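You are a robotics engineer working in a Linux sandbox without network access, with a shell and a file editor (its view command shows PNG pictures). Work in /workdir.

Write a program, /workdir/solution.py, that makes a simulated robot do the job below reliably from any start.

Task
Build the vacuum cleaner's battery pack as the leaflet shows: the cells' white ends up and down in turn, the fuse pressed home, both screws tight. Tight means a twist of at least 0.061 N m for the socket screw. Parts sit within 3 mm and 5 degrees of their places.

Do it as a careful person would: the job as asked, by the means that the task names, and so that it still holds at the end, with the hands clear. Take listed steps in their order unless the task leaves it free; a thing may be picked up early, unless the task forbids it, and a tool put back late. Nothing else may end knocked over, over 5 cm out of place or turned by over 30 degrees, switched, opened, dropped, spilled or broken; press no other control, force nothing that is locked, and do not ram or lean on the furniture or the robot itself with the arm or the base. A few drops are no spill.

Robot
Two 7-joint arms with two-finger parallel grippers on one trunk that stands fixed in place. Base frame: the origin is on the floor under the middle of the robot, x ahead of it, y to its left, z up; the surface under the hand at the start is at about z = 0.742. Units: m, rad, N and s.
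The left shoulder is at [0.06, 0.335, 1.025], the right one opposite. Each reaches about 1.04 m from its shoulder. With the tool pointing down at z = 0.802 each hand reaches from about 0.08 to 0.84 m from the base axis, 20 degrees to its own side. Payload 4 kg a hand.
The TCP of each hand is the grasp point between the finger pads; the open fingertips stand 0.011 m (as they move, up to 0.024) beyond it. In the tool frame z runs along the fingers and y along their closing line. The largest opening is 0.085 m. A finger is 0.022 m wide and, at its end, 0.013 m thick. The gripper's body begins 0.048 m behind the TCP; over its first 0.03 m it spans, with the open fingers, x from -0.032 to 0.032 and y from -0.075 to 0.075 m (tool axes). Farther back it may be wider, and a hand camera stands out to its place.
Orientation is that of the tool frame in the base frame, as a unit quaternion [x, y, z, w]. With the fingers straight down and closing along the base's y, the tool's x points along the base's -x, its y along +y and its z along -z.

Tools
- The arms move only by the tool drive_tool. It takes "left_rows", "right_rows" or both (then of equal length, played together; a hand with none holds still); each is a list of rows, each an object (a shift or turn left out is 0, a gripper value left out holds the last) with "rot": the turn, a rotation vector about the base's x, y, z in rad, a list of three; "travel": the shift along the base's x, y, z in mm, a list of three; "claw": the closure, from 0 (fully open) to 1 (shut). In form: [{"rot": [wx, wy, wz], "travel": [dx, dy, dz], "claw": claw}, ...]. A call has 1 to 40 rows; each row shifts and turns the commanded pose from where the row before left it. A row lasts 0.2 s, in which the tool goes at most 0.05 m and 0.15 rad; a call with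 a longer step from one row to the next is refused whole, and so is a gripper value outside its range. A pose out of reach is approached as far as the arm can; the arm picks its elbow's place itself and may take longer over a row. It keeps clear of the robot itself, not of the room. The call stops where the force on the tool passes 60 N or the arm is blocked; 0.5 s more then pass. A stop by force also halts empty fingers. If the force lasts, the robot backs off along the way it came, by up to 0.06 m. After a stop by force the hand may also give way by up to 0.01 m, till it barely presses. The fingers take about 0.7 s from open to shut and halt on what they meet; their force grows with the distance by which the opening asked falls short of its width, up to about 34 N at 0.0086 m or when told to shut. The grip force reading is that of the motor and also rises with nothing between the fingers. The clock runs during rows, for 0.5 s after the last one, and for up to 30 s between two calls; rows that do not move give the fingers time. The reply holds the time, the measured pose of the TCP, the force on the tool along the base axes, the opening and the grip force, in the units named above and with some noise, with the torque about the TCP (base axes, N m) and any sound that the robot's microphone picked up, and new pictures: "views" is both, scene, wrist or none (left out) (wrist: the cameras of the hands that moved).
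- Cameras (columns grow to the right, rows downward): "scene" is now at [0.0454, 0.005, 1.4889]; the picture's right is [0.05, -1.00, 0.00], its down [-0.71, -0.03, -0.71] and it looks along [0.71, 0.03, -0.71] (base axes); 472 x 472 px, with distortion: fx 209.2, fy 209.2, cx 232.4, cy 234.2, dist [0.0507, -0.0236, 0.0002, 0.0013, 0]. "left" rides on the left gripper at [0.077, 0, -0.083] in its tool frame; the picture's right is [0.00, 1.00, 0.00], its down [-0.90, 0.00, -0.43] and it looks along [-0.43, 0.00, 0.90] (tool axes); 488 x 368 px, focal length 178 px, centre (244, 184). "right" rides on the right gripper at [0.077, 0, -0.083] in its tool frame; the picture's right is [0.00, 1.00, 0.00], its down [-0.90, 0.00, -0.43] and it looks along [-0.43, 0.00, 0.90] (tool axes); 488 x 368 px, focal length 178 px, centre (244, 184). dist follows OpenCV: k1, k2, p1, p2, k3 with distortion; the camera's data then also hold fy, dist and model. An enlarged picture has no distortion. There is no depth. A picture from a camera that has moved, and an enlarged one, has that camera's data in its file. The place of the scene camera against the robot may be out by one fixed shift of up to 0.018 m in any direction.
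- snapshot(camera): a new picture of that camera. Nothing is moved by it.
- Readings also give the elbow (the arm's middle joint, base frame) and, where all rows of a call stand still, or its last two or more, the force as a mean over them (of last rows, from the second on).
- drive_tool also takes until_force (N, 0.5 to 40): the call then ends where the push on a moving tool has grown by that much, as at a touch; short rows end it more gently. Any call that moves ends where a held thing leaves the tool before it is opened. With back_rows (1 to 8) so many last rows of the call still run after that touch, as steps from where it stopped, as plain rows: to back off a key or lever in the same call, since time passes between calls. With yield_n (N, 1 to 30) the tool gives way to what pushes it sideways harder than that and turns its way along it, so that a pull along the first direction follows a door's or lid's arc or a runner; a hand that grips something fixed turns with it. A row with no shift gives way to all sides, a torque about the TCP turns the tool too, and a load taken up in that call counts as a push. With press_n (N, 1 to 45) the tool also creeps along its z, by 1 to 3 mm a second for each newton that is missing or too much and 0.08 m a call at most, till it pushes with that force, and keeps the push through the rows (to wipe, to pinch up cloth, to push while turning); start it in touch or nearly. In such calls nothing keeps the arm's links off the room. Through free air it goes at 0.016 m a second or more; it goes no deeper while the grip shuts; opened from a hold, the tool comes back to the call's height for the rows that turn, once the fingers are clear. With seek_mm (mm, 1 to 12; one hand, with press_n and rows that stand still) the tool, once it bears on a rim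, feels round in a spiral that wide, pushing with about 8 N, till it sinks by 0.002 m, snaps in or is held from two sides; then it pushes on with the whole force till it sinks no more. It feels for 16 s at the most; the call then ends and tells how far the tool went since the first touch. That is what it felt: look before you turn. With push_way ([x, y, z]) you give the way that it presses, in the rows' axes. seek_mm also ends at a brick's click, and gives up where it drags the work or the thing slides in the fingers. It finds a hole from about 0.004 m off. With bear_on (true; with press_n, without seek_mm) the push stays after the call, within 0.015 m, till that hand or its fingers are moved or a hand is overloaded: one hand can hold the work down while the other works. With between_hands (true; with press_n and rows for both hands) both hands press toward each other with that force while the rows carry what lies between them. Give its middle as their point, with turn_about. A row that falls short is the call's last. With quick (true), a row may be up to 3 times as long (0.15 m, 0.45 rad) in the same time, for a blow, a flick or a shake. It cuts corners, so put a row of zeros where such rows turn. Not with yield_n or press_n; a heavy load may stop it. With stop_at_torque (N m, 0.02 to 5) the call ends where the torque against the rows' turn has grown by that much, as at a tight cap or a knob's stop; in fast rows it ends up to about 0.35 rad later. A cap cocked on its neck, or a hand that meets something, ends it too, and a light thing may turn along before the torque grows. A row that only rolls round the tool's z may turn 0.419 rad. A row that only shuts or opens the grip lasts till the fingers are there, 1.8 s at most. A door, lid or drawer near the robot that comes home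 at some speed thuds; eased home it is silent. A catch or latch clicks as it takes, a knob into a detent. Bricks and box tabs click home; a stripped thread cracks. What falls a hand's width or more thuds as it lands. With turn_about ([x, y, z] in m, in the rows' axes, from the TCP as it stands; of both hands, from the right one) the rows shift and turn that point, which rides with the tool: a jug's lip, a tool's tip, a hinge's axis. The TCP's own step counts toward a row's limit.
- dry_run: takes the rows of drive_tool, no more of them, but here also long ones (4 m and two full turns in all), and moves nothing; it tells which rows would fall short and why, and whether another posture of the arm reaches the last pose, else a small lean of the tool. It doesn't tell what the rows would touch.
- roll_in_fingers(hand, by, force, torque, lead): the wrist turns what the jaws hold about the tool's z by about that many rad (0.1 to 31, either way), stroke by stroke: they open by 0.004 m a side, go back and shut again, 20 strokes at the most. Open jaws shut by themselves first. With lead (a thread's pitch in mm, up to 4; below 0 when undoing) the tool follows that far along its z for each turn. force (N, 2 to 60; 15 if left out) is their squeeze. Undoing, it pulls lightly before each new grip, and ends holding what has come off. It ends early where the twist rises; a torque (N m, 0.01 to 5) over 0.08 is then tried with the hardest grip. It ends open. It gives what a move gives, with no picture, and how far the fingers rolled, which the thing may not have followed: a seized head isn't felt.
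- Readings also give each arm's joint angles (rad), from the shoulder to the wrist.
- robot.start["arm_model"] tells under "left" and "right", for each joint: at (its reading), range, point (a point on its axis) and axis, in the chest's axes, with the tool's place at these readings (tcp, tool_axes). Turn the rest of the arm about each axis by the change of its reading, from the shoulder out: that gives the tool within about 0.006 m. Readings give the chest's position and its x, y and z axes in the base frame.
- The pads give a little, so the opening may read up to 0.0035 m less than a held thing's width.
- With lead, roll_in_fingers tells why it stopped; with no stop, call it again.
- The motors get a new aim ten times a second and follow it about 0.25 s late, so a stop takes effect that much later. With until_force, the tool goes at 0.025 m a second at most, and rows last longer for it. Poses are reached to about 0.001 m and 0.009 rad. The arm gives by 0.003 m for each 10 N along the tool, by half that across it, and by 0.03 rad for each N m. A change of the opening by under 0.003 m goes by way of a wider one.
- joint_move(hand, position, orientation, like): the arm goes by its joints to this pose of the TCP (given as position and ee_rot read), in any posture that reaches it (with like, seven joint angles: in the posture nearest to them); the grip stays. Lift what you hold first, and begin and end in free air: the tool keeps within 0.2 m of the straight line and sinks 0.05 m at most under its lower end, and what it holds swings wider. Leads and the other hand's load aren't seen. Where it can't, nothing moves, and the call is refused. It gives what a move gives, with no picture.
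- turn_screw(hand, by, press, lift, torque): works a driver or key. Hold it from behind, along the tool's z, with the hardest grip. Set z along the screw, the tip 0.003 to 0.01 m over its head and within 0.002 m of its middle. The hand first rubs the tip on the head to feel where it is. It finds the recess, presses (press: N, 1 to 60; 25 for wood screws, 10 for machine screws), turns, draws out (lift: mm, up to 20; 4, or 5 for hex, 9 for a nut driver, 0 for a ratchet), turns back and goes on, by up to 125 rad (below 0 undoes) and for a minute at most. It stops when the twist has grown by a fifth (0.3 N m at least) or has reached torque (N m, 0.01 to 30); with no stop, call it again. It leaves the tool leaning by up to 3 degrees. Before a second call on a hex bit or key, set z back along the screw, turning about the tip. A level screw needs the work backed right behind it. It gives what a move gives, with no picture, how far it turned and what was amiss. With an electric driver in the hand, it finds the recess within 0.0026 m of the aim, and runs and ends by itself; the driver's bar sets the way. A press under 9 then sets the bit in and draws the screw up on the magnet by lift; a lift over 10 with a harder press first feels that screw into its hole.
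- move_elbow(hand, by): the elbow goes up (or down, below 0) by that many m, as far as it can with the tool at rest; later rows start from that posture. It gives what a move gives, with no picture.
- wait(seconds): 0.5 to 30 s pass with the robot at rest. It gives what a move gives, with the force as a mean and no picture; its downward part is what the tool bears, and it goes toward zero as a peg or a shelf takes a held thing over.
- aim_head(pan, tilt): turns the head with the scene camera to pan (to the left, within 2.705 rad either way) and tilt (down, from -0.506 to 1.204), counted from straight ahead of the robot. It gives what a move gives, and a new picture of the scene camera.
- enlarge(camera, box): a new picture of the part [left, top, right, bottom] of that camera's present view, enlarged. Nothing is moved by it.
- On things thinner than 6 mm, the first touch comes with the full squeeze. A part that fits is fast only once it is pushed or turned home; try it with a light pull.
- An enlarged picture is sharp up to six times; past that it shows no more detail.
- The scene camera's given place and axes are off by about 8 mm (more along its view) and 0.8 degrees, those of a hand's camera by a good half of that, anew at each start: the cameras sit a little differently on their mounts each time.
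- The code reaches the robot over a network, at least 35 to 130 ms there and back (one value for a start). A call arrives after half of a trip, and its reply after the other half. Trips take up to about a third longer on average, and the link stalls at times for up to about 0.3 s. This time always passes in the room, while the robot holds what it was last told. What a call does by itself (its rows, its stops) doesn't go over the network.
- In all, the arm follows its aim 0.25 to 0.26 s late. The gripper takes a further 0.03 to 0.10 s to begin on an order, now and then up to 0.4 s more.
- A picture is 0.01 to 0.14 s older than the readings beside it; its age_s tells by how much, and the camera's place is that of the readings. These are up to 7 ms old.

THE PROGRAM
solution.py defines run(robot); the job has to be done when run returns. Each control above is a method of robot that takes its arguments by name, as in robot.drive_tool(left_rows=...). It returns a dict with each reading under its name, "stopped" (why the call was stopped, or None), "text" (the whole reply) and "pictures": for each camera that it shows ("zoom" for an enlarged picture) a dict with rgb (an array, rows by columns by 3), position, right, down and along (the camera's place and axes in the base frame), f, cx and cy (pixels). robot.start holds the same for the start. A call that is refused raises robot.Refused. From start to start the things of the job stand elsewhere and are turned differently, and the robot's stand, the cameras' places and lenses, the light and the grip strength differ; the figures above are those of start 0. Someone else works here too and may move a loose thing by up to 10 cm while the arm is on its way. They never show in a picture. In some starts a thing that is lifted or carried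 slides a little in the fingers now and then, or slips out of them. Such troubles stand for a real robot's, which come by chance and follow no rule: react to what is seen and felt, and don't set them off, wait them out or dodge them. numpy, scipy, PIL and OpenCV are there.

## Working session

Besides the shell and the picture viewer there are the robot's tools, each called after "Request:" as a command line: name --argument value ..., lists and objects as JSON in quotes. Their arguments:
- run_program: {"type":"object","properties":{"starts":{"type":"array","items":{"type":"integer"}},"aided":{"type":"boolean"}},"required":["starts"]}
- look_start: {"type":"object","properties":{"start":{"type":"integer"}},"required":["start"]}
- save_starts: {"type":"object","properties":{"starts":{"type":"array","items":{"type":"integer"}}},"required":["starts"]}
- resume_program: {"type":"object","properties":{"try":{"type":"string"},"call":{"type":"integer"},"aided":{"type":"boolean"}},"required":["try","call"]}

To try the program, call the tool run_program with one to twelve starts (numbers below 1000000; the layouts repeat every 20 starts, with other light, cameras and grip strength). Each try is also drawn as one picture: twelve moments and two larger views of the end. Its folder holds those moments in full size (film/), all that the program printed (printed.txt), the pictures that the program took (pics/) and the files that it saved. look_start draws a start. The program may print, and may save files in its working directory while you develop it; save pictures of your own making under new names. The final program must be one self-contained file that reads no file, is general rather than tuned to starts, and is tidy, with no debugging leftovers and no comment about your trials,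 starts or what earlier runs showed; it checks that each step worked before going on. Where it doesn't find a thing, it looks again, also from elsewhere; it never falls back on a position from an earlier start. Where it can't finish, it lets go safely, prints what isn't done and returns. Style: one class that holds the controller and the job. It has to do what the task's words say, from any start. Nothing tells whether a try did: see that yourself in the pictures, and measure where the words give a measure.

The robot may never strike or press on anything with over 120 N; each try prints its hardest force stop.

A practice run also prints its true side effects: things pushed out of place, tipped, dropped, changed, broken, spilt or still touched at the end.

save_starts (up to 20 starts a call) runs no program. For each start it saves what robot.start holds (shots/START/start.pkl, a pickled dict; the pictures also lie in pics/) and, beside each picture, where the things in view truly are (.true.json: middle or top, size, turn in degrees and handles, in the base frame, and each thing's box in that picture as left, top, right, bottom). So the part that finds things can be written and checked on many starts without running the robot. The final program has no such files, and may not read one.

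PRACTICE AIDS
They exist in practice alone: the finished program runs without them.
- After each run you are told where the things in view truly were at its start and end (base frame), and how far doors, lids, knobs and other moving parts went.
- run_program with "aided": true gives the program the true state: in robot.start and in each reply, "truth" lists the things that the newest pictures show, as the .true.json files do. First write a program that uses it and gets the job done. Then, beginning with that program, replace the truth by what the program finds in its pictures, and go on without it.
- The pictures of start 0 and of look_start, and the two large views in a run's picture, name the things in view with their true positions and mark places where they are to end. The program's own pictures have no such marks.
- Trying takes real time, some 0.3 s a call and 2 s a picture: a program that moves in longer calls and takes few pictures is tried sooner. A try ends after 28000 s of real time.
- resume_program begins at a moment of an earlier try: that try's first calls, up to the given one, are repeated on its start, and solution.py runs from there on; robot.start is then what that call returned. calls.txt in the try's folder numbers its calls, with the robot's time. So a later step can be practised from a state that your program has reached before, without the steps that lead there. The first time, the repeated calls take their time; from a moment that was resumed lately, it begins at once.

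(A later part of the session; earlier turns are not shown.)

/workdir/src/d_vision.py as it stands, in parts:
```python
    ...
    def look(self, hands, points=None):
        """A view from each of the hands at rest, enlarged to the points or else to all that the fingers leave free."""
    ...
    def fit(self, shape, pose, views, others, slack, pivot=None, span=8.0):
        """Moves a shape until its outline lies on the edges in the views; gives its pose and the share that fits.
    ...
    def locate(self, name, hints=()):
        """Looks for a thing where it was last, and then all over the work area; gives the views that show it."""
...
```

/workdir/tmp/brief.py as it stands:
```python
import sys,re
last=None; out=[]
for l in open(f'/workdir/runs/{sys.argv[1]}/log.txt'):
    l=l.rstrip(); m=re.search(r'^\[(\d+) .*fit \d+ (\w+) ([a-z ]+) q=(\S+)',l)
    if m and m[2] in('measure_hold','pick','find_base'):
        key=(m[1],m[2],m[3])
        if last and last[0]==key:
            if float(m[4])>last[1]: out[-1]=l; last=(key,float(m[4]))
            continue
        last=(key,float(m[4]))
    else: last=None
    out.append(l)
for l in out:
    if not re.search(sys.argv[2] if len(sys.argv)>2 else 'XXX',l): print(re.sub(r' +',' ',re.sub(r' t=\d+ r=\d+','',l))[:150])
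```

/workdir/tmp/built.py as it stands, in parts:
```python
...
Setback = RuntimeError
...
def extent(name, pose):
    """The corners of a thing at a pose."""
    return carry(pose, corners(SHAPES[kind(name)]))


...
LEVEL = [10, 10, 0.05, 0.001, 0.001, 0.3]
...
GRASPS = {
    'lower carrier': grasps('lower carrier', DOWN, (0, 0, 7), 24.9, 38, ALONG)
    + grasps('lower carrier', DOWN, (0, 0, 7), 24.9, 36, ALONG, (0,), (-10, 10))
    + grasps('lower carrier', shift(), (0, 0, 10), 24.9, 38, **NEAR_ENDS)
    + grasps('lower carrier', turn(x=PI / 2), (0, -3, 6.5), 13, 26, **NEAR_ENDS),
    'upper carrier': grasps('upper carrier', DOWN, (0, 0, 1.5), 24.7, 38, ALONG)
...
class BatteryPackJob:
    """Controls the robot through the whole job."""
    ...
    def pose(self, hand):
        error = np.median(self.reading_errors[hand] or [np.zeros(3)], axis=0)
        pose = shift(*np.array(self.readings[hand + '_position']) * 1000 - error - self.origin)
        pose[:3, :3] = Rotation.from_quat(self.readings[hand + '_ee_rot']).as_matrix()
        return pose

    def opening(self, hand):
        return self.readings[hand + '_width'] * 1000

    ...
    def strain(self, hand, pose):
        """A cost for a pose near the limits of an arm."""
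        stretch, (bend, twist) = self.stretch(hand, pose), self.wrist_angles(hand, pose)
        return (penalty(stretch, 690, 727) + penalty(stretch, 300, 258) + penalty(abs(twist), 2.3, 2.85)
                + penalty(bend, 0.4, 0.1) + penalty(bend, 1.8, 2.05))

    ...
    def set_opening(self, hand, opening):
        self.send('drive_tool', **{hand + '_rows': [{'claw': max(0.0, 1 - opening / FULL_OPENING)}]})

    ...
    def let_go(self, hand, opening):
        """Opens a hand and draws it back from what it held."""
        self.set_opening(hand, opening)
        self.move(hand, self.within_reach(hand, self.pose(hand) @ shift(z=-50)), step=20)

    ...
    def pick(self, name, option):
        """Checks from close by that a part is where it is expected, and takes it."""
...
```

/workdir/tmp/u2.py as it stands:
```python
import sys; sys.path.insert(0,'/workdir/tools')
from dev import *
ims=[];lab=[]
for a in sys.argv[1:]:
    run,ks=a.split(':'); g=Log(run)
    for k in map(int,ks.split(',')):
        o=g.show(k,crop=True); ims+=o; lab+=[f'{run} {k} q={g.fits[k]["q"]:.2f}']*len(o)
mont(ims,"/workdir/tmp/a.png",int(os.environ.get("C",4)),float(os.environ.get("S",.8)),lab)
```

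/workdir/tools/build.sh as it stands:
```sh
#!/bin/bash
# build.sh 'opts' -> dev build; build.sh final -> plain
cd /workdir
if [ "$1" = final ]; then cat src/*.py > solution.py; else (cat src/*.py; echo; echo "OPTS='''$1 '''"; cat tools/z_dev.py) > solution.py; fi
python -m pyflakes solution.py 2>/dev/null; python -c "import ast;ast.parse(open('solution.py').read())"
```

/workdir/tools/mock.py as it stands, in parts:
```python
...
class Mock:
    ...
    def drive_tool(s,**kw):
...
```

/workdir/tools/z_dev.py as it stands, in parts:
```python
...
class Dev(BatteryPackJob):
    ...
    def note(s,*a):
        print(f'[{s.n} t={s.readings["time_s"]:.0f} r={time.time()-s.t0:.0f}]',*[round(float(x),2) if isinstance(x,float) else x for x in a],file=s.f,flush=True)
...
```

Request:
run_program --starts '[40,46,51,53]' --aided true

```text
start 40: the program ran to its end; ended at 1734 s after 1021 calls; force stops 0; side effects: none; picture: runs/025_start40/film.png
truly, at the start (base frame, m): lower cell carrier middle [0.44, 0.271, 0.748], turned -112.0 degrees; pack cell middle [0.55, -0.12, 0.755], turned -86.0 degrees; pack cell middle [0.552, -0.153, 0.755], turned -86.0 degrees; pack cell middle [0.554, -0.186, 0.755], turned -86.0 degrees; pack cell middle [0.557, -0.219, 0.755], turned -86.0 degrees; pack cell middle [0.559, -0.252, 0.755], turned -86.0 degrees; pack cell middle [0.561, -0.285, 0.755], turned -86.0 degrees; upper cell carrier middle [0.515, 0.274, 0.75], turned -94.0 degrees; protection board middle [0.612, 0.341, 0.756], turned -34.0 degrees; pack hood middle [0.745, 0.303, 0.787], turned 74.0 degrees; pack fuse middle [0.742, -0.047, 0.744], turned 105.0 degrees; hex screwdriver middle [0.704, -0.202, 0.823], turned -101.0 degrees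; new cell tray middle [0.556, -0.203, 0.747], turned -86.0 degrees; board rest middle [0.586, 0.319, 0.748], turned -80.0 degrees; screw block middle [0.655, -0.095, 0.748], turned -90.0 degrees; screwdriver stand middle [0.704, -0.203, 0.765], turned -101.0 degrees
truly, at the end (base frame, m): lower cell carrier middle [0.546, 0.055, 0.752], turned -90.0 degrees; pack cell middle [0.546, 0.107, 0.781], turned -1.0 degrees; pack cell middle [0.547, 0.066, 0.781], turned 0.0 degrees; pack cell middle [0.546, 0.024, 0.781], turned -1.0 degrees; pack cell middle [0.546, 0.086, 0.781], turned 180.0 degrees; pack cell middle [0.546, 0.045, 0.781], turned 179.0 degrees; pack cell middle [0.547, 0.003, 0.781], turned 180.0 degrees; upper cell carrier middle [0.547, 0.055, 0.815], turned -90.0 degrees; protection board middle [0.546, 0.055, 0.821], turned -90.0 degrees; pack hood middle [0.546, 0.055, 0.797], turned 90.0 degrees; pack fuse middle [0.546, 0.069, 0.828], turned -89.0 degrees; socket screw middle [0.546, 0.131, 0.836], turned 35.0 degrees; socket screw middle [0.546, -0.019, 0.836], turned -20.0 degrees; hex screwdriver middle [0.703, -0.202, 0.822], turned -100.0 degrees; board rest middle [0.586, 0.319, 0.748], turned -80.0 degrees; new cell tray middle [0.556, -0.203, 0.747], turned -86.0 degrees
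Setback in install fuse: the right hand closed on 0 mm, which is not the fuse
Setback in install fuse: the right hand closed on 0 mm, which is not the fuse
Setback in stow driver: the driver has slipped out of the right hand
Setback in recover: stopped in row 1 (right hand): the held thing left the tool; the commanded pose is now the measured one
The battery pack is built.
calls 1020 pictures 164 sim 1733.8 real 3084

start 46: the program ran to its end; ended at 1609 s after 959 calls; force stops 0; side effects: none; picture: runs/025_start46/film.png
truly, at the start (base frame, m): lower cell carrier middle [0.346, 0.356, 0.748], turned -99.0 degrees; pack cell middle [0.442, -0.035, 0.755], turned -96.0 degrees; pack cell middle [0.439, -0.067, 0.755], turned -96.0 degrees; pack cell middle [0.435, -0.1, 0.755], turned -96.0 degrees; pack cell middle [0.432, -0.133, 0.755], turned -96.0 degrees; pack cell middle [0.428, -0.166, 0.755], turned -96.0 degrees; pack cell middle [0.425, -0.199, 0.755], turned -96.0 degrees; upper cell carrier middle [0.512, 0.249, 0.75], turned -100.0 degrees; protection board middle [0.386, 0.382, 0.746], turned 81.0 degrees; pack hood middle [0.625, 0.387, 0.787], turned 87.0 degrees; pack fuse middle [0.648, 0.263, 0.744], turned 6.0 degrees; socket screw middle [0.374, 0.238, 0.752], turned -106.0 degrees; socket screw middle [0.348, 0.006, 0.752], turned -60.0 degrees; hex screwdriver middle [0.546, -0.119, 0.823], turned -67.0 degrees; new cell tray middle [0.433, -0.117, 0.747], turned -96.0 degrees; screwdriver stand middle [0.548, -0.12, 0.765], turned -67.0 degrees
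truly, at the end (base frame, m): lower cell carrier middle [0.446, 0.155, 0.752], turned 90.0 degrees; pack cell middle [0.446, 0.207, 0.781], turned 0.0 degrees; pack cell middle [0.446, 0.165, 0.781], turned 1.0 degrees; pack cell middle [0.446, 0.123, 0.781], turned 2.0 degrees; pack cell middle [0.446, 0.187, 0.781], turned -180.0 degrees; pack cell middle [0.446, 0.145, 0.781], turned -180.0 degrees; pack cell middle [0.446, 0.102, 0.781], turned -179.0 degrees; upper cell carrier middle [0.446, 0.155, 0.815], turned -90.0 degrees; protection board middle [0.446, 0.155, 0.821], turned -90.0 degrees; pack hood middle [0.446, 0.155, 0.797], turned 90.0 degrees; pack fuse middle [0.446, 0.17, 0.828], turned -90.0 degrees; socket screw middle [0.446, 0.23, 0.836], turned -69.0 degrees; hex screwdriver middle [0.548, -0.12, 0.822], turned -64.0 degrees; board rest middle [0.5, 0.395, 0.748], turned -90.0 degrees; screwdriver stand middle [0.548, -0.12, 0.765], turned -67.0 degrees; new cell tray middle [0.433, -0.117, 0.747], turned -96.0 degrees
The battery pack is built.
calls 959 pictures 147 sim 1608.5 real 2998

start 51: the program ran to its end; ended at 1548 s after 937 calls; force stops 0; side effects: none; picture: runs/025_start51/film.png
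truly, at the start (base frame, m): lower cell carrier middle [0.313, 0.375, 0.748], turned 78.0 degrees; pack cell middle [0.316, -0.1, 0.755], turned -79.0 degrees; pack cell middle [0.322, -0.132, 0.755], turned -79.0 degrees; pack cell middle [0.329, -0.164, 0.755], turned -79.0 degrees; pack cell middle [0.336, -0.197, 0.755], turned -79.0 degrees; pack cell middle [0.342, -0.229, 0.755], turned -79.0 degrees; pack cell middle [0.349, -0.261, 0.755], turned -79.0 degrees; upper cell carrier middle [0.31, 0.19, 0.75], turned 84.0 degrees; protection board middle [0.325, 0.399, 0.76], turned 58.0 degrees; pack hood middle [0.551, 0.41, 0.787], turned -117.0 degrees; pack fuse middle [0.466, 0.152, 0.744], turned 33.0 degrees; socket screw middle [0.478, 0.102, 0.752], turned 168.0 degrees; socket screw middle [0.42, -0.159, 0.752], turned -69.0 degrees; hex screwdriver middle [0.514, -0.142, 0.823], turned -109.0 degrees; screwdriver stand middle [0.514, -0.143, 0.765], turned -109.0 degrees; screw block middle [0.505, -0.045, 0.748], turned -90.0 degrees
truly, at the end (base frame, m): lower cell carrier middle [0.396, 0.106, 0.752], turned 90.0 degrees; pack cell middle [0.396, 0.158, 0.781], turned 0.0 degrees; pack cell middle [0.396, 0.116, 0.781], turned 0.0 degrees; pack cell middle [0.396, 0.074, 0.781], turned 0.0 degrees; pack cell middle [0.397, 0.137, 0.781], turned -179.0 degrees; upper cell carrier middle [0.396, 0.106, 0.815], turned -90.0 degrees; protection board middle [0.396, 0.106, 0.821], turned -90.0 degrees; pack hood middle [0.396, 0.106, 0.797], turned -90.0 degrees; pack fuse middle [0.396, 0.121, 0.828], turned -91.0 degrees; socket screw middle [0.396, 0.031, 0.836], turned 83.0 degrees; socket screw middle [0.396, 0.181, 0.836], turned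 -122.0 degrees; hex screwdriver middle [0.514, -0.141, 0.822], turned -109.0 degrees; board rest middle [0.45, 0.345, 0.748], turned -90.0 degrees; screwdriver stand middle [0.514, -0.144, 0.765], turned -109.0 degrees; new cell tray middle [0.332, -0.181, 0.747], turned -79.0 degrees; screw block middle [0.505, -0.045, 0.748], turned -90.0 degrees
The battery pack is built.
calls 937 pictures 144 sim 1547.5 real 2898

start 53: the program ran to its end; ended at 1623 s after 971 calls; force stops 0; side effects: none; picture: runs/025_start53/film.png
truly, at the start (base frame, m): lower cell carrier middle [0.308, 0.238, 0.748], turned 59.0 degrees; pack cell middle [0.322, -0.196, 0.755], turned -82.0 degrees; pack cell middle [0.327, -0.228, 0.755], turned -82.0 degrees; pack cell middle [0.331, -0.261, 0.755], turned -82.0 degrees; pack cell middle [0.336, -0.294, 0.755], turned -82.0 degrees; pack cell middle [0.34, -0.326, 0.755], turned -82.0 degrees; pack cell middle [0.345, -0.359, 0.755], turned -82.0 degrees; upper cell carrier middle [0.55, 0.202, 0.75], turned 103.0 degrees; protection board middle [0.317, 0.197, 0.756], turned 33.0 degrees; pack hood middle [0.464, 0.239, 0.787], turned -86.0 degrees; pack fuse middle [0.549, -0.007, 0.744], turned 145.0 degrees; socket screw middle [0.29, 0.008, 0.752], turned 24.0 degrees; socket screw middle [0.396, 0.002, 0.752], turned -93.0 degrees; hex screwdriver middle [0.467, -0.256, 0.823], turned -89.0 degrees; screwdriver stand middle [0.468, -0.258, 0.765], turned -89.0 degrees; screw block middle [0.455, -0.145, 0.748], turned -90.0 degrees
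truly, at the end (base frame, m): lower cell carrier middle [0.346, 0.005, 0.752], turned 90.0 degrees; pack cell middle [0.346, 0.058, 0.781], turned 0.0 degrees; pack cell middle [0.346, 0.015, 0.781], turned 0.0 degrees; pack cell middle [0.346, -0.027, 0.781], turned 0.0 degrees; pack cell middle [0.346, 0.037, 0.781], turned 180.0 degrees; pack cell middle [0.346, -0.006, 0.781], turned 180.0 degrees; upper cell carrier middle [0.346, 0.005, 0.815], turned -90.0 degrees; protection board middle [0.346, 0.005, 0.821], turned -90.0 degrees; pack hood middle [0.345, 0.005, 0.797], turned -90.0 degrees; pack fuse middle [0.346, 0.019, 0.828], turned 90.0 degrees; socket screw middle [0.345, -0.07, 0.836], turned -43.0 degrees; hex screwdriver middle [0.467, -0.258, 0.822], turned -70.0 degrees; board rest middle [0.4, 0.245, 0.748], turned -90.0 degrees; new cell tray middle [0.333, -0.277, 0.747], turned -82.0 degrees; screwdriver stand middle [0.466, -0.258, 0.765], turned -89.0 degrees; screw block middle [0.455, -0.145, 0.748], turned -90.0 degrees
Setback in install fuse: the fuse is not where it was
The battery pack is built.
calls 971 pictures 149 sim 1622.6 real 2935
```

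```bash
cd /workdir; cat tmp/stats.py | head -40; python tmp/stats.py 025; python tmp/brief.py 025_start40 | awk '/STEP install fuse/,/STEP install hood/'; python tmp/brief.py 025_start40 | awk '/STEP stow/,0'; python tmp/brief.py 025_start53 | awk '/STEP install fuse/,/STEP install hood/'
```

```text
import sys,glob,re,collections,numpy as np
P=collections.defaultdict(list); Q=collections.defaultdict(list)
for f in sorted(sum([glob.glob(f'/workdir/runs/{a}*/log.txt') for a in sys.argv[1:]],[])):
    step=None; last=None
    for l in open(f):
        m=re.search(r'STEP (\w+) ([a-z ]+)',l)
        if m: step=m[2].strip()
        m=re.search(r'\]   press (\S+)',l)
        if m: P[step].append(float(m[1]))
        m=re.search(r'^\[(\d+) .*fit \d+ (\w+) ([a-z ]+) q=(\S+)',l)
        if m:
            key=(m[2],m[3])
            if last==(m[1],key) and m[2]!='check_pack': Q[key][-1]=max(Q[key][-1],float(m[4]))
            else: Q[key].append(float(m[4]))
            last=(m[1],key)
for k,v in P.items(): print('press',k,v)
for k,v in sorted(Q.items()): print(k,len(v),'low',sorted(v)[:6],'median',round(np.median(v),2))
press lower carrier [0.22, 0.4, 0.07, 0.29]
press upper carrier [0.35, -0.65, -0.06, -0.21]
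press board [0.19, -0.7, -0.16, -1.07]
press fuse [-0.67, -0.73, -0.41, -0.87]
press hood [0.58, 0.68, 0.4, 0.3]
('aim', 'screw') 64 low [0.63, 0.63, 0.64, 0.66, 0.68, 0.68] median 0.83
('check_pack', 'board') 7 low [0.76, 0.86, 0.89, 0.9, 0.9, 0.91] median 0.9
('check_pack', 'cell') 84 low [0.58, 0.67, 0.69, 0.69, 0.69, 0.72] median 0.91
('check_pack', 'fuse') 4 low [0.97, 0.98, 0.98, 0.98] median 0.98
('check_pack', 'hood') 4 low [0.91, 0.92, 0.92, 0.95] median 0.92
('check_pack', 'lower carrier') 4 low [0.7, 0.72, 0.73, 0.79] median 0.72
('check_pack', 'screw') 14 low [0.8, 0.81, 0.85, 0.85, 0.87, 0.89] median 0.9
('check_pack', 'upper carrier') 4 low [0.85, 0.91, 0.95, 0.96] median 0.93
('find_base', 'base') 4 low [0.78, 0.8, 0.81, 0.82] median 0.8
('find_base', 'jig') 4 low [0.81, 0.84, 0.85, 0.86] median 0.84
('measure_hold', 'board') 7 low [0.87, 0.91, 0.92, 0.93, 0.94, 0.95] median 0.93
('measure_hold', 'cell') 48 low [0.79, 0.81, 0.81, 0.81, 0.81, 0.81] median 0.88
('measure_hold', 'driver') 76 low [0.69, 0.7, 0.72, 0.72, 0.73, 0.75] median 0.81
('measure_hold', 'fuse') 8 low [0.69, 0.82, 0.83, 0.86, 0.9, 0.97] median 0.88
('measure_hold', 'hood') 4 low [0.97, 0.97, 0.98, 0.98] median 0.98
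('measure_hold', 'lower carrier') 4 low [0.67, 0.7, 0.72, 0.72] median 0.71
('measure_hold', 'screw') 11 low [0.57, 0.63, 0.67, 0.72, 0.72, 0.76] median 0.76
('measure_hold', 'upper carrier') 4 low [0.8, 0.84, 0.84, 0.89] median 0.84
('pick', 'board') 6 low [0.87, 0.87, 0.88, 0.93, 0.94, 0.96] median 0.9
('pick', 'cell') 24 low [0.69, 0.69, 0.72, 0.77, 0.77, 0.78] median 0.82
('pick', 'driver') 4 low [0.74, 0.75, 0.78, 0.86] median 0.76
('pick', 'fuse') 8 low [0.05, 0.86, 0.93, 0.96, 0.96, 0.97] median 0.96
('pick', 'hood') 6 low [0.84, 0.92, 0.93, 0.95, 0.97, 0.98] median 0.94
('pick', 'lower carrier') 4 low [0.78, 0.79, 0.81, 0.81] median 0.8
('pick', 'screw') 8 low [0.76, 0.86, 0.89, 0.91, 0.92, 0.94] median 0.92
('pick', 'upper carrier') 4 low [0.7, 0.84, 0.87, 0.88] median 0.86
('recognise', 'board') 4 low [0.61, 0.66, 0.83, 0.94] median 0.74
('recognise', 'driver') 1 low [0.78] median 0.78
('recognise', 'fuse') 3 low [0.88, 0.96, 0.97] median 0.96
('recognise', 'hood') 4 low [0.9, 0.91, 0.91, 0.94] median 0.91
('recognise', 'stand') 4 low [0.99, 0.99, 0.99, 0.99] median 0.99
[460] STEP install fuse
[460] plan fuse 42.56 right 3 left 58 ()
[465] fit 73 pick fuse q=0.97 d [-0.3 -0.5 0. ] [-0. -0. -0.6] err [-0.4 -0.6 0.5] foot 0.1 tilt 90.0/90
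[472] grip fuse right 3 0.3 [-0.2, 0.5, 2.6]
[472] SETBACK the right hand closed on 0 mm, which is not the fuse
[472] RECOVER ('fuse', 'right', 3)
[482] find fuse [0.98, 0.98, 0.57, 0.56] [734. -52.3 2.5] err [-0.4 0. 0.5] foot 0.1 tilt 90.0/90
[488] fit 74 recognise fuse q=0.97 d [0.1 0.1 0. ] [-0. 0. 0.1] err [-0.3 0.1 0.5] foot 0.1 tilt 90.0/90
[494] fit 75 check_pack board q=0.89 d [0.2 0.1 0.3] [ 0. -0.1 -0. ] err [-0.2 -0.3 0.6] foot 0.6 tilt 0.2/0
[494] STEP install fuse
[494] plan fuse 50.52 right 3 left 58 ()
[494] plan fuse 50.52 right 3 left 58 ('hood',)
[494] plan fuse 18.74 right 49 right 49 ()
[498] fit 76 pick fuse q=0.98 d [-0.2 0.1 0. ] [-0. 0. 0.1] err [-0.5 0.2 0.5] foot 0.1 tilt 90.0/90
[509] grip fuse right 3 0.1 [-0.6, -0.1, 2.6]
[509] SETBACK the right hand closed on 0 mm, which is not the fuse
[509] RECOVER ('fuse', 'right', 3)
[519] find fuse [0.98, 0.98, 0.59, 0.51] [736.4 -56.3 2.5] err [-0.3 -0.3 0.5] foot 0.1 tilt 90.0/90
[525] fit 77 recognise fuse q=0.96 d [0.1 0.1 0. ] [-0. 0. -0.1] err [-0.2 -0.2 0.6] foot 0.2 tilt 90.0/90
[531] fit 78 check_pack board q=0.90 d [-0. 0.2 0.3] [-0. -0.1 0. ] err [-0.2 -0.1 0.9] foot 0.9 tilt 0.4/0
[531] STEP install fuse
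[531] plan fuse 58.46 right 7 left 58 ()
[531] plan fuse 58.46 right 7 left 58 ('hood',)
[531] plan fuse 18.84 right 49 right 49 ()
[535] fit 79 pick fuse q=0.97 d [-0.2 -0. 0. ] [0. 0. 0.3] err [-0.4 -0.2 0.6] foot 0.2 tilt 90.0/90
[546] grip fuse right 7 18.7 [0.4, 0.2, 0.5]
[553] fit 80 measure_hold fuse q=0.98 d [ 0.4 0.1 -0.6] [ 0. 1.3 -0.3] err [-0.2 0.2 0.6] foot 2.3 tilt 48.5/49
[560] grip fuse left 58 5.1 [-0.2, -1.3, 0.2]
[567] fit 81 measure_hold fuse q=0.69 d [-0. -0.2 0.9] [-0. -0.7 0.7] err [-0.2 0.1 -0.1] foot -0.1 tilt 1.1/1
[574] TEXT drive_tool None
[574] feel insert False [ 0.8 -0.5 2.6] [-1.2, 1.6, 6.6]
[575] over -0.67 [-1.9, 0.9, 13.6]
[580] feel press True [ 0.6 0.5 12.9] [0.5, -0.2, 2.5]
[582] press -0.67
[586] fit 88 check_pack fuse q=0.98 d [ 0.1 -1.1 -0.3] [ 0. -0.1 0.5] err [-0.2 -0.2 -0.4] foot -0.3 tilt 0.4/0
[586] STEP install hood
[974] STEP stow driver
[980] find stand [0.99, 0.99, 0.23] [ 704.9 -203.2 0. ]
[986] fit 245 recognise stand q=0.99 d [-0.6 -0.3 0. ] [ 0. -0. -0.3]
[986] plan driver -0.16 right 4 right 4 ()
[990] fit 246 measure_hold driver q=0.69 d [ 0.4 -0. 1.9] [-0.1 -0.3 0.6] err [-0. -0.3 0.8] foot 3.9 tilt 9.1/9
[991] EXC drive_tool drive the driver has slipped out of the right hand
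[991] SETBACK the driver has slipped out of the right hand
[991] RECOVER ('driver', 'right', 4)
[992] EXC drive_tool set_opening stopped in row 1 (right hand): the held thing left the tool; the commanded pose is now the measured one
[992] SETBACK(recover) stopped in row 1 (right hand): the held thing left the tool; the commanded pose is now the measured one
[992] RECOVER ('driver', 'right', 4)
[1002] find driver [0.72, 0.65, 0.22, 0.21] [ 700.8 -200.1 8. ] err [-2.2 1.9 0.5] foot 1.0 tilt 0.0/3
[1008] fit 253 recognise driver q=0.78 d [ 0.2 -0.2 -0. ] [-0.1 -0.1 1.2] err [-2. 1.7 0.5] foot 1.0 tilt 0.1/3
[1008] fallen 254 driver q=0.95 [ 705.5 -203.9 6.8] [ 0.3 -0.4 10. ] err [-0.2 0.2 -0.8] foot -0.3 tilt 2.8/3 22s
[1014] fit 255 check_pack screw q=0.93 d [-0. -0.2 -0.5] [ 0. -0. 0.1] err [-0.5 -0.3 -0. ] foot 0.4 tilt 0.1/0
[1014] fit 256 check_pack screw q=0.94 d [ 0.1 0.3 -0. ] [-0. -0. 0.] err [-0.5 0. -0. ] foot 0.5 tilt 0.1/0
[1014] STEP stow driver
[1020] END
[479] STEP install fuse
[479] plan fuse 37.48 right 1 left 59 ()
[483] fit 68 pick fuse q=0.05 d [-3.4 -0.1 0. ] [-0. -0. 3.1] err [-33.5 -89.2 0.5] foot 0.1 tilt 90.0/90
[483] SETBACK the fuse is not where it was
[483] RECOVER ('fuse', 'right', 1)
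[494] find fuse [0.86, 0.5, 0.54, 0.44] [575.3 74.5 2.5] err [ 0. -0. 0.5] foot 0.1 tilt 90.0/90
[500] fit 69 recognise fuse q=0.88 d [ 0. -0.3 0. ] [-0. 0. -0.8] err [ 0. -0.3 0.5] foot 0.1 tilt 90.0/90
[506] fit 70 check_pack board q=0.76 d [-0.1 0.2 0.1] [-0.1 -0.1 0. ] err [ 0.5 -0.3 0.5] foot 0.3 tilt 0.4/0
[506] STEP install fuse
[506] plan fuse 49.59 left 3 right 58 ()
[511] fit 71 pick fuse q=0.96 d [-0. -0. 0.] [-0. 0. -0.3] err [ 0. -0.3 0.5] foot 0.1 tilt 90.0/90
[522] grip fuse left 3 18.7 [0.8, 0.5, 1.7]
[529] fit 72 measure_hold fuse q=0.97 d [-0.3 -0.2 -0.2] [0.4 0.4 0. ] err [ 0.4 -0.2 0.9] foot 2.5 tilt 46.9/47
[536] grip fuse right 58 4.5 [-0.4, 0.5, -0.4]
[543] fit 73 measure_hold fuse q=0.83 d [ 0.4 -0.2 0.5] [ 0.1 -1.4 0.2] err [0.4 0.2 0.4] foot 0.4 tilt 1.3/0
[550] TEXT drive_tool None
[550] feel insert False [0.2 0.8 3.3] [-0.9, -1.3, 7.5]
[551] over -0.03 [-1.6, -1.7, 11.0]
[556] feel press True [ 1.4 1.2 12.8] [-0.4, -0.5, 3.2]
[558] press -0.87
[562] fit 80 check_pack fuse q=0.97 d [0.6 1.3 0.2] [ 0. -0.1 0.1] err [ 0.2 0. -0.4] foot -0.3 tilt 0.4/0
[562] STEP install hood
```

View /workdir/runs/025_start40/film.png

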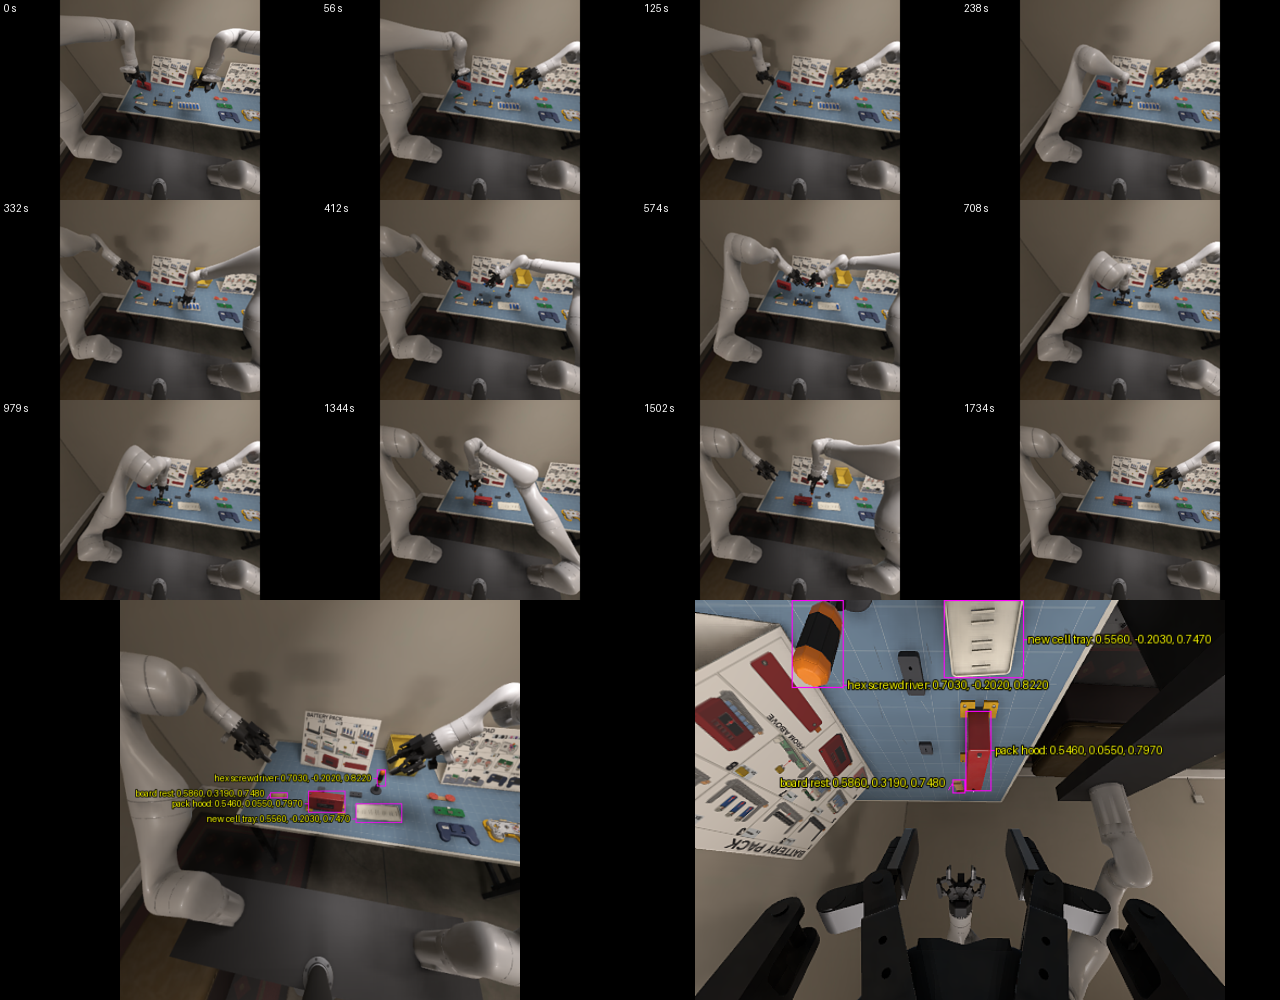

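```bash
cd /workdir; grep -h "grip fuse" runs/0{1,2}*/log.txt -H | sed 's/\[.*r=[0-9]*\]//' | awk '$6<56' | cut -c1-120; sed -n 466,476p runs/025_start40/calls.txt | cut -c1-300; grep -n "^\[46[5-9]\|^\[47[0-2]" runs/025_start40/log.txt; cd tmp; python u2.py 025_start40:73,76,79
```

```text
runs/024_start1/log.txt:   grip fuse right 12 18.9 [-0.2, -0.2, -0.1]
runs/024_start1/log.txt:   grip fuse right 40 19.2 [-0.9, 0.2, 1.7]
runs/024_start1/log.txt:   grip fuse right 26 19.0 [0.1, -0.4, 1.5]
runs/024_start1/log.txt:   grip fuse right 26 18.5 [-0.1, 0.2, 0.6]
runs/024_start1/log.txt:   grip fuse right 12 18.6 [-0.3, -0.6, 1.0]
runs/024_start1/log.txt:   grip fuse right 26 18.8 [-0.4, -0.6, 1.0]
runs/024_start1/log.txt:   grip fuse right 1 18.8 [0.0, 0.1, 0.1]
runs/024_start1/log.txt:   grip fuse left 58 4.9 [0.3, 0.7, -0.2]
runs/024_start1/log.txt:   grip fuse right 0 18.7 [-0.1, 0.7, 0.1]
runs/025_start40/log.txt:   grip fuse right 3 0.3 [-0.2, 0.5, 2.6]
runs/025_start40/log.txt:   grip fuse right 3 0.1 [-0.6, -0.1, 2.6]
runs/025_start40/log.txt:   grip fuse right 7 18.7 [0.4, 0.2, 0.5]
runs/025_start40/log.txt:   grip fuse left 58 5.1 [-0.2, -1.3, 0.2]
runs/025_start46/log.txt:   grip fuse left 0 18.8 [0.4, 0.1, -0.5]
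runs/025_start46/log.txt:   grip fuse right 59 5.3 [-0.7, -0.1, -0.6]
runs/025_start51/log.txt:   grip fuse left 56 18.1 [0.6, -0.7, 0.2]
runs/025_start51/log.txt:   grip fuse left 1 18.7 [0.2, -0.8, -0.6]
runs/025_start51/log.txt:   grip fuse right 59 4.6 [0.1, 0.6, 1.5]
runs/025_start53/log.txt:   grip fuse left 3 18.7 [0.8, 0.5, 1.7]
runs/025_start53/log.txt:   grip fuse right 58 4.5 [-0.4, 0.5, -0.4]
466 797.4 s drive_tool
467 798.3 s drive_tool
468 799.1 s drive_tool
469 799.9 s drive_tool
470 800.7 s drive_tool
471 801.5 s drive_tool
472 802.7 s drive_tool
473 803.5 s drive_tool
474 805.5 s drive_tool
475 806.5 s drive_tool
476 807.7 s drive_tool
154:[465 t=796 r=1313]   fit 73 pick fuse q=0.97 d [-0.3 -0.5  0. ] [-0.  -0.  -0.6] err [-0.4 -0.6  0.5] foot 0.1 tilt 90.0/90
155:[472 t=803 r=1319]   grip fuse right 3 0.3 [-0.2, 0.5, 2.6]
156:[472 t=803 r=1319] SETBACK the right hand closed on 0 mm, which is not the fuse
157:[472 t=803 r=1319] RECOVER ('fuse', 'right', 3)
```

View /workdir/tmp/a.png

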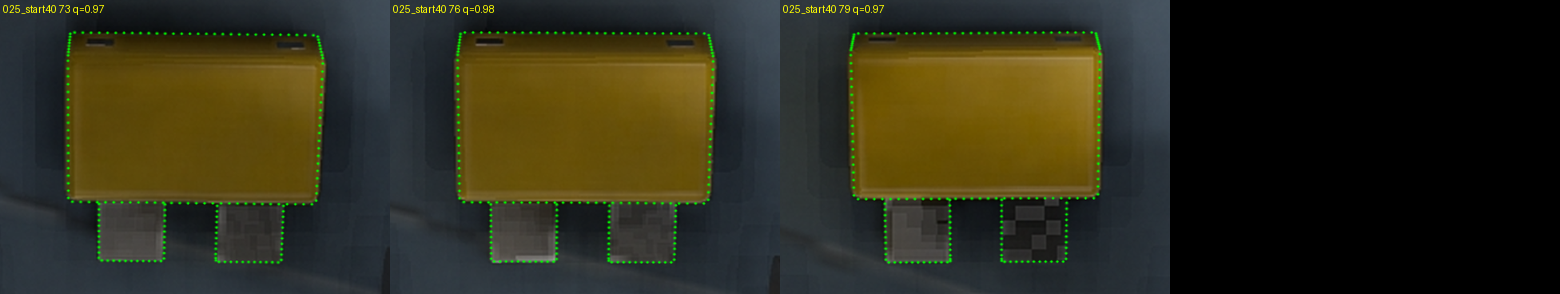

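```bash
cd /workdir; grep -c "fuse" runs/*/log.txt | grep -v ":0" | wc -l; grep -H "closed on" runs/*/log.txt | cut -c1-150 | head -20; cp solution.py tmp/dev_solution.py; cat > solution.py <<'E'
import numpy as np, pickle, cv2
def run(robot):
    out=[]
    def show(r,tag):
        print(tag,r['right_position'],r['right_ee_rot'],r['right_width'],r['right_contact_force'],r['right_finger_force'])
        z=robot.enlarge(camera='right',box=[190,170,298,252])
        out.append(z['pictures']['zoom'])
        t=z.get('truth'); t=t['things'] if isinstance(t,dict) else t
        print([x for x in t if 'fuse' in x['name'] and 'block' not in x['name']])
    show(robot.start,'start')
    for w in (22,18.5,15,11,0):
        show(robot.drive_tool(right_rows=[{'claw':1-w/85.2}]),w)
    pickle.dump(out,open('out.pkl','wb'))
E
```

```text
28
runs/023_start36/log.txt:[801 t=1460 r=1671] SETBACK the right hand closed on 30 mm, which is not the driver
runs/025_start40/log.txt:[472 t=803 r=1319] SETBACK the right hand closed on 0 mm, which is not the fuse
runs/025_start40/log.txt:[509 t=863 r=1374] SETBACK the right hand closed on 0 mm, which is not the fuse
```

Request:
resume_program --try "025_start40" --call 471 --aided true

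```text
start 40: the program ran to its end; ended at 790 s after 11 calls; force stops 0; side effects: none; picture: runs/026_start40/film.png
truly, at the start (base frame, m): lower cell carrier middle [0.44, 0.271, 0.748], turned -112.0 degrees; pack cell middle [0.55, -0.12, 0.755], turned -86.0 degrees; pack cell middle [0.552, -0.153, 0.755], turned -86.0 degrees; pack cell middle [0.554, -0.186, 0.755], turned -86.0 degrees; pack cell middle [0.557, -0.219, 0.755], turned -86.0 degrees; pack cell middle [0.559, -0.252, 0.755], turned -86.0 degrees; pack cell middle [0.561, -0.285, 0.755], turned -86.0 degrees; upper cell carrier middle [0.515, 0.274, 0.75], turned -94.0 degrees; protection board middle [0.612, 0.341, 0.756], turned -34.0 degrees; pack hood middle [0.745, 0.303, 0.787], turned 74.0 degrees; pack fuse middle [0.742, -0.047, 0.744], turned 105.0 degrees; hex screwdriver middle [0.704, -0.202, 0.823], turned -101.0 degrees; new cell tray middle [0.556, -0.203, 0.747], turned -86.0 degrees; board rest middle [0.586, 0.319, 0.748], turned -80.0 degrees; screw block middle [0.655, -0.095, 0.748], turned -90.0 degrees; screwdriver stand middle [0.704, -0.203, 0.765], turned -101.0 degrees
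truly, at the end (base frame, m): lower cell carrier middle [0.545, 0.055, 0.752], turned -90.0 degrees; pack cell middle [0.545, 0.108, 0.781], turned -2.0 degrees; pack cell middle [0.545, 0.066, 0.781], turned 0.0 degrees; pack cell middle [0.752, -0.015, 0.751], turned -179.0 degrees; pack cell middle [0.462, 0.289, 0.751], turned -95.0 degrees; pack cell middle [0.525, 0.214, 0.751], turned -3.0 degrees; pack cell middle [0.678, 0.273, 0.751], turned 48.0 degrees; upper cell carrier middle [0.51, 0.275, 0.75], turned -99.0 degrees; protection board middle [0.612, 0.341, 0.756], turned -34.0 degrees; pack hood middle [0.746, 0.303, 0.787], turned 74.0 degrees; pack fuse middle [0.761, -0.058, 0.744], turned 67.0 degrees; socket screw middle [0.711, 0.064, 0.752], turned -2.0 degrees; screw block middle [0.655, -0.095, 0.748], turned -90.0 degrees; screwdriver stand middle [0.704, -0.203, 0.765], turned -101.0 degrees; fuse block middle [0.665, 0.095, 0.747], turned -90.0 degrees; hex screwdriver middle [0.704, -0.202, 0.823], turned -101.0 degrees
start [0.7324, -0.0478, 0.78] [0.991, 0.126, 0.048, -0.012] 0.0285 [-3.4, 1.6, 12.6] 2.1
[{'name': 'pack fuse', 'centre': [0.753, -0.05, 0.744], 'size': [0.019, 0.005, 0.018], 'yaw': 75.0, 'tilt': 90, 'foot_top_z': [0.742, 0.747]}]
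22 [0.7331, -0.0476, 0.78] [0.99, 0.129, 0.051, -0.011] 0.0227 [-1.7, 1.5, 13.5] 1.5
[{'name': 'pack fuse', 'centre': [0.755, -0.051, 0.744], 'size': [0.019, 0.005, 0.018], 'yaw': 74.0, 'tilt': 90, 'foot_top_z': [0.742, 0.747]}]
18.5 [0.7332, -0.0477, 0.7804] [0.99, 0.13, 0.049, -0.013] 0.019 [-2.3, 1.8, 14.0] 1.4
[{'name': 'pack fuse', 'centre': [0.755, -0.051, 0.744], 'size': [0.019, 0.005, 0.018], 'yaw': 74.0, 'tilt': 90, 'foot_top_z': [0.742, 0.747]}]
15 [0.7328, -0.0468, 0.7804] [0.99, 0.131, 0.048, -0.014] 0.0155 [-1.9, 2.8, 11.9] 1.5
[{'name': 'pack fuse', 'centre': [0.755, -0.052, 0.744], 'size': [0.019, 0.005, 0.018], 'yaw': 74.0, 'tilt': 90, 'foot_top_z': [0.742, 0.747]}]
11 [0.7306, -0.0508, 0.7684] [0.991, 0.128, 0.043, -0.007] 0.0108 [-1.4, -0.7, -0.5] 0.1
[{'name': 'pack fuse', 'centre': [0.761, -0.058, 0.744], 'size': [0.019, 0.005, 0.018], 'yaw': 67.0, 'tilt': 90, 'foot_top_z': [0.742, 0.747]}]
0 [0.7303, -0.0508, 0.7676] [0.991, 0.128, 0.042, -0.006] 0.0002 [-0.2, -0.5, 0.4] 33.2
[{'name': 'pack fuse', 'centre': [0.761, -0.058, 0.744], 'size': [0.019, 0.005, 0.018], 'yaw': 67.0, 'tilt': 90, 'foot_top_z': [0.742, 0.747]}]
```

```bash
cd /workdir; cat > exp/fuse1.py <<'E'
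def grip(name,option):
    hand=option.hand; G=option.grasp
    def shot(tag):
        v=j.look([hand],np.vstack([extent('fuse',j.places['fuse'])+d for d in ([12,12,0],[-12,-12,0],[12,-12,0],[-12,12,0])]))[0]
        P,q=BatteryPackJob.fit(j,'fuse',j.places['fuse'],[v],[],LEVEL,span=3)
        D=inv(P@G.entry)@j.pose(hand)
        j.note('  SHOT',v.id,tag,j.opening(hand),f'q={q:.2f}','tool off',D[:3,3],np.degrees(Rotation.from_matrix(D[:3,:3]).as_rotvec()),j.readings[hand+'_contact_force'])
    shot('open')
    j.set_opening(hand,0); shot('shut')
    raise Setback('done')
j.grip=grip
for idx in j.opts['idx']:
    hand=j.opts['hand']
    G=GRASPS['fuse'][idx]
    if j.strain(hand,j.places['fuse']@G.entry)>20: idx^=1; G=GRASPS['fuse'][idx]
    j.note('IDX',idx)
    try: j.pick('fuse',SimpleNamespace(hand=hand,grasp=G,index=idx))
    except Setback as e: j.note(e)
    ok=j.opening(hand)>10
    j.let_go(hand,28)
    if not ok: j.locate('fuse')
E
rm -f tmp/lock*; tools/build.sh "last=None
skip=PARTS_=['install','tighten','stow']
after='/workdir/exp/fuse1.py'
hand='right'
idx=[3,3,1,3,7,1,5,3,7,11]"
```

```text
(no output)
```

Request:
run_program --starts '[40,60]' --aided true

```text
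start 40: the program ran to its end; ended at 219 s after 62 calls; force stops 0; side effects: none; picture: runs/027_start40/film.png
truly, at the start (base frame, m): lower cell carrier middle [0.44, 0.271, 0.748], turned -112.0 degrees; pack cell middle [0.55, -0.12, 0.755], turned -86.0 degrees; pack cell middle [0.552, -0.153, 0.755], turned -86.0 degrees; pack cell middle [0.554, -0.186, 0.755], turned -86.0 degrees; pack cell middle [0.557, -0.219, 0.755], turned -86.0 degrees; pack cell middle [0.559, -0.252, 0.755], turned -86.0 degrees; pack cell middle [0.561, -0.285, 0.755], turned -86.0 degrees; upper cell carrier middle [0.515, 0.274, 0.75], turned -94.0 degrees; protection board middle [0.612, 0.341, 0.756], turned -34.0 degrees; pack hood middle [0.745, 0.303, 0.787], turned 74.0 degrees; pack fuse middle [0.742, -0.047, 0.744], turned 105.0 degrees; hex screwdriver middle [0.704, -0.202, 0.823], turned -101.0 degrees; new cell tray middle [0.556, -0.203, 0.747], turned -86.0 degrees; board rest middle [0.586, 0.319, 0.748], turned -80.0 degrees; screw block middle [0.655, -0.095, 0.748], turned -90.0 degrees; screwdriver stand middle [0.704, -0.203, 0.765], turned -101.0 degrees
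truly, at the end (base frame, m): lower cell carrier middle [0.44, 0.271, 0.748], turned -112.0 degrees; pack cell middle [0.55, -0.12, 0.755], turned -86.0 degrees; pack cell middle [0.552, -0.153, 0.755], turned -86.0 degrees; pack cell middle [0.554, -0.186, 0.755], turned -86.0 degrees; pack cell middle [0.557, -0.219, 0.755], turned -86.0 degrees; pack cell middle [0.559, -0.252, 0.755], turned -86.0 degrees; pack cell middle [0.561, -0.285, 0.755], turned -86.0 degrees; upper cell carrier middle [0.515, 0.274, 0.75], turned -94.0 degrees; protection board middle [0.612, 0.341, 0.756], turned -34.0 degrees; pack hood middle [0.745, 0.303, 0.787], turned 74.0 degrees; pack fuse middle [0.742, -0.047, 0.744], turned 105.0 degrees; socket screw middle [0.711, 0.064, 0.752], turned -2.0 degrees; screw block middle [0.655, -0.095, 0.748], turned -90.0 degrees; screwdriver stand middle [0.704, -0.203, 0.765], turned -101.0 degrees; fuse block middle [0.665, 0.095, 0.747], turned -90.0 degrees; hex screwdriver middle [0.704, -0.202, 0.823], turned -101.0 degrees
The battery pack is built.
Traceback (most recent call last):
  File "solution.py", line 1547, in run
    if 'after' in j.opts: exec(open(j.opts['after']).read(),globals(),dict(j=j))
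                          ~~~~^^^^^^^^^^^^^^^^^^^^^^^^^^^^^^^^^^^^^^^^^^^^^^^^^^
  File "<string>", line 17, in <module>
  File "solution.py", line 1099, in pick
    self.grip(name, option)
    ~~~~~~~~~^^^^^^^^^^^^^^
  File "<string>", line 8, in grip
  File "<string>", line 4, in shot
NameError: name 'j' is not defined
calls 62 pictures 19 sim 219.2 real 350

start 60: the program ran to its end; ended at 320 s after 99 calls; force stops 0; side effects: none; picture: runs/027_start60/film.png
truly, at the start (base frame, m): lower cell carrier middle [0.44, 0.271, 0.748], turned -112.0 degrees; pack cell middle [0.55, -0.12, 0.755], turned -86.0 degrees; pack cell middle [0.552, -0.153, 0.755], turned -86.0 degrees; pack cell middle [0.554, -0.186, 0.755], turned -86.0 degrees; pack cell middle [0.557, -0.219, 0.755], turned -86.0 degrees; pack cell middle [0.559, -0.252, 0.755], turned -86.0 degrees; pack cell middle [0.561, -0.285, 0.755], turned -86.0 degrees; upper cell carrier middle [0.515, 0.274, 0.75], turned -94.0 degrees; protection board middle [0.612, 0.341, 0.756], turned -34.0 degrees; pack hood middle [0.745, 0.303, 0.787], turned 74.0 degrees; pack fuse middle [0.742, -0.047, 0.744], turned 105.0 degrees; hex screwdriver middle [0.704, -0.202, 0.823], turned -101.0 degrees; new cell tray middle [0.556, -0.203, 0.747], turned -86.0 degrees; board rest middle [0.586, 0.319, 0.748], turned -80.0 degrees; screwdriver stand middle [0.704, -0.203, 0.765], turned -101.0 degrees; screw block middle [0.655, -0.095, 0.748], turned -90.0 degrees
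truly, at the end (base frame, m): lower cell carrier middle [0.44, 0.271, 0.748], turned -112.0 degrees; pack cell middle [0.55, -0.12, 0.755], turned -86.0 degrees; pack cell middle [0.552, -0.153, 0.755], turned -86.0 degrees; pack cell middle [0.554, -0.186, 0.755], turned -86.0 degrees; pack cell middle [0.557, -0.219, 0.755], turned -86.0 degrees; pack cell middle [0.559, -0.252, 0.755], turned -86.0 degrees; pack cell middle [0.561, -0.285, 0.755], turned -86.0 degrees; upper cell carrier middle [0.515, 0.274, 0.75], turned -94.0 degrees; protection board middle [0.612, 0.341, 0.756], turned -34.0 degrees; pack hood middle [0.745, 0.303, 0.787], turned 74.0 degrees; pack fuse middle [0.742, -0.047, 0.744], turned 105.0 degrees; socket screw middle [0.711, 0.064, 0.752], turned -2.0 degrees; screw block middle [0.655, -0.095, 0.748], turned -90.0 degrees; screwdriver stand middle [0.704, -0.203, 0.765], turned -101.0 degrees; fuse block middle [0.665, 0.095, 0.747], turned -90.0 degrees; hex screwdriver middle [0.704, -0.202, 0.823], turned -101.0 degrees
The battery pack is built.
Traceback (most recent call last):
  File "solution.py", line 1547, in run
    if 'after' in j.opts: exec(open(j.opts['after']).read(),globals(),dict(j=j))
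                          ~~~~^^^^^^^^^^^^^^^^^^^^^^^^^^^^^^^^^^^^^^^^^^^^^^^^^^
  File "<string>", line 17, in <module>
  File "solution.py", line 1099, in pick
    self.grip(name, option)
    ~~~~~~~~~^^^^^^^^^^^^^^
  File "<string>", line 8, in grip
  File "<string>", line 4, in shot
NameError: name 'j' is not defined
calls 99 pictures 33 sim 319.9 real 638
```

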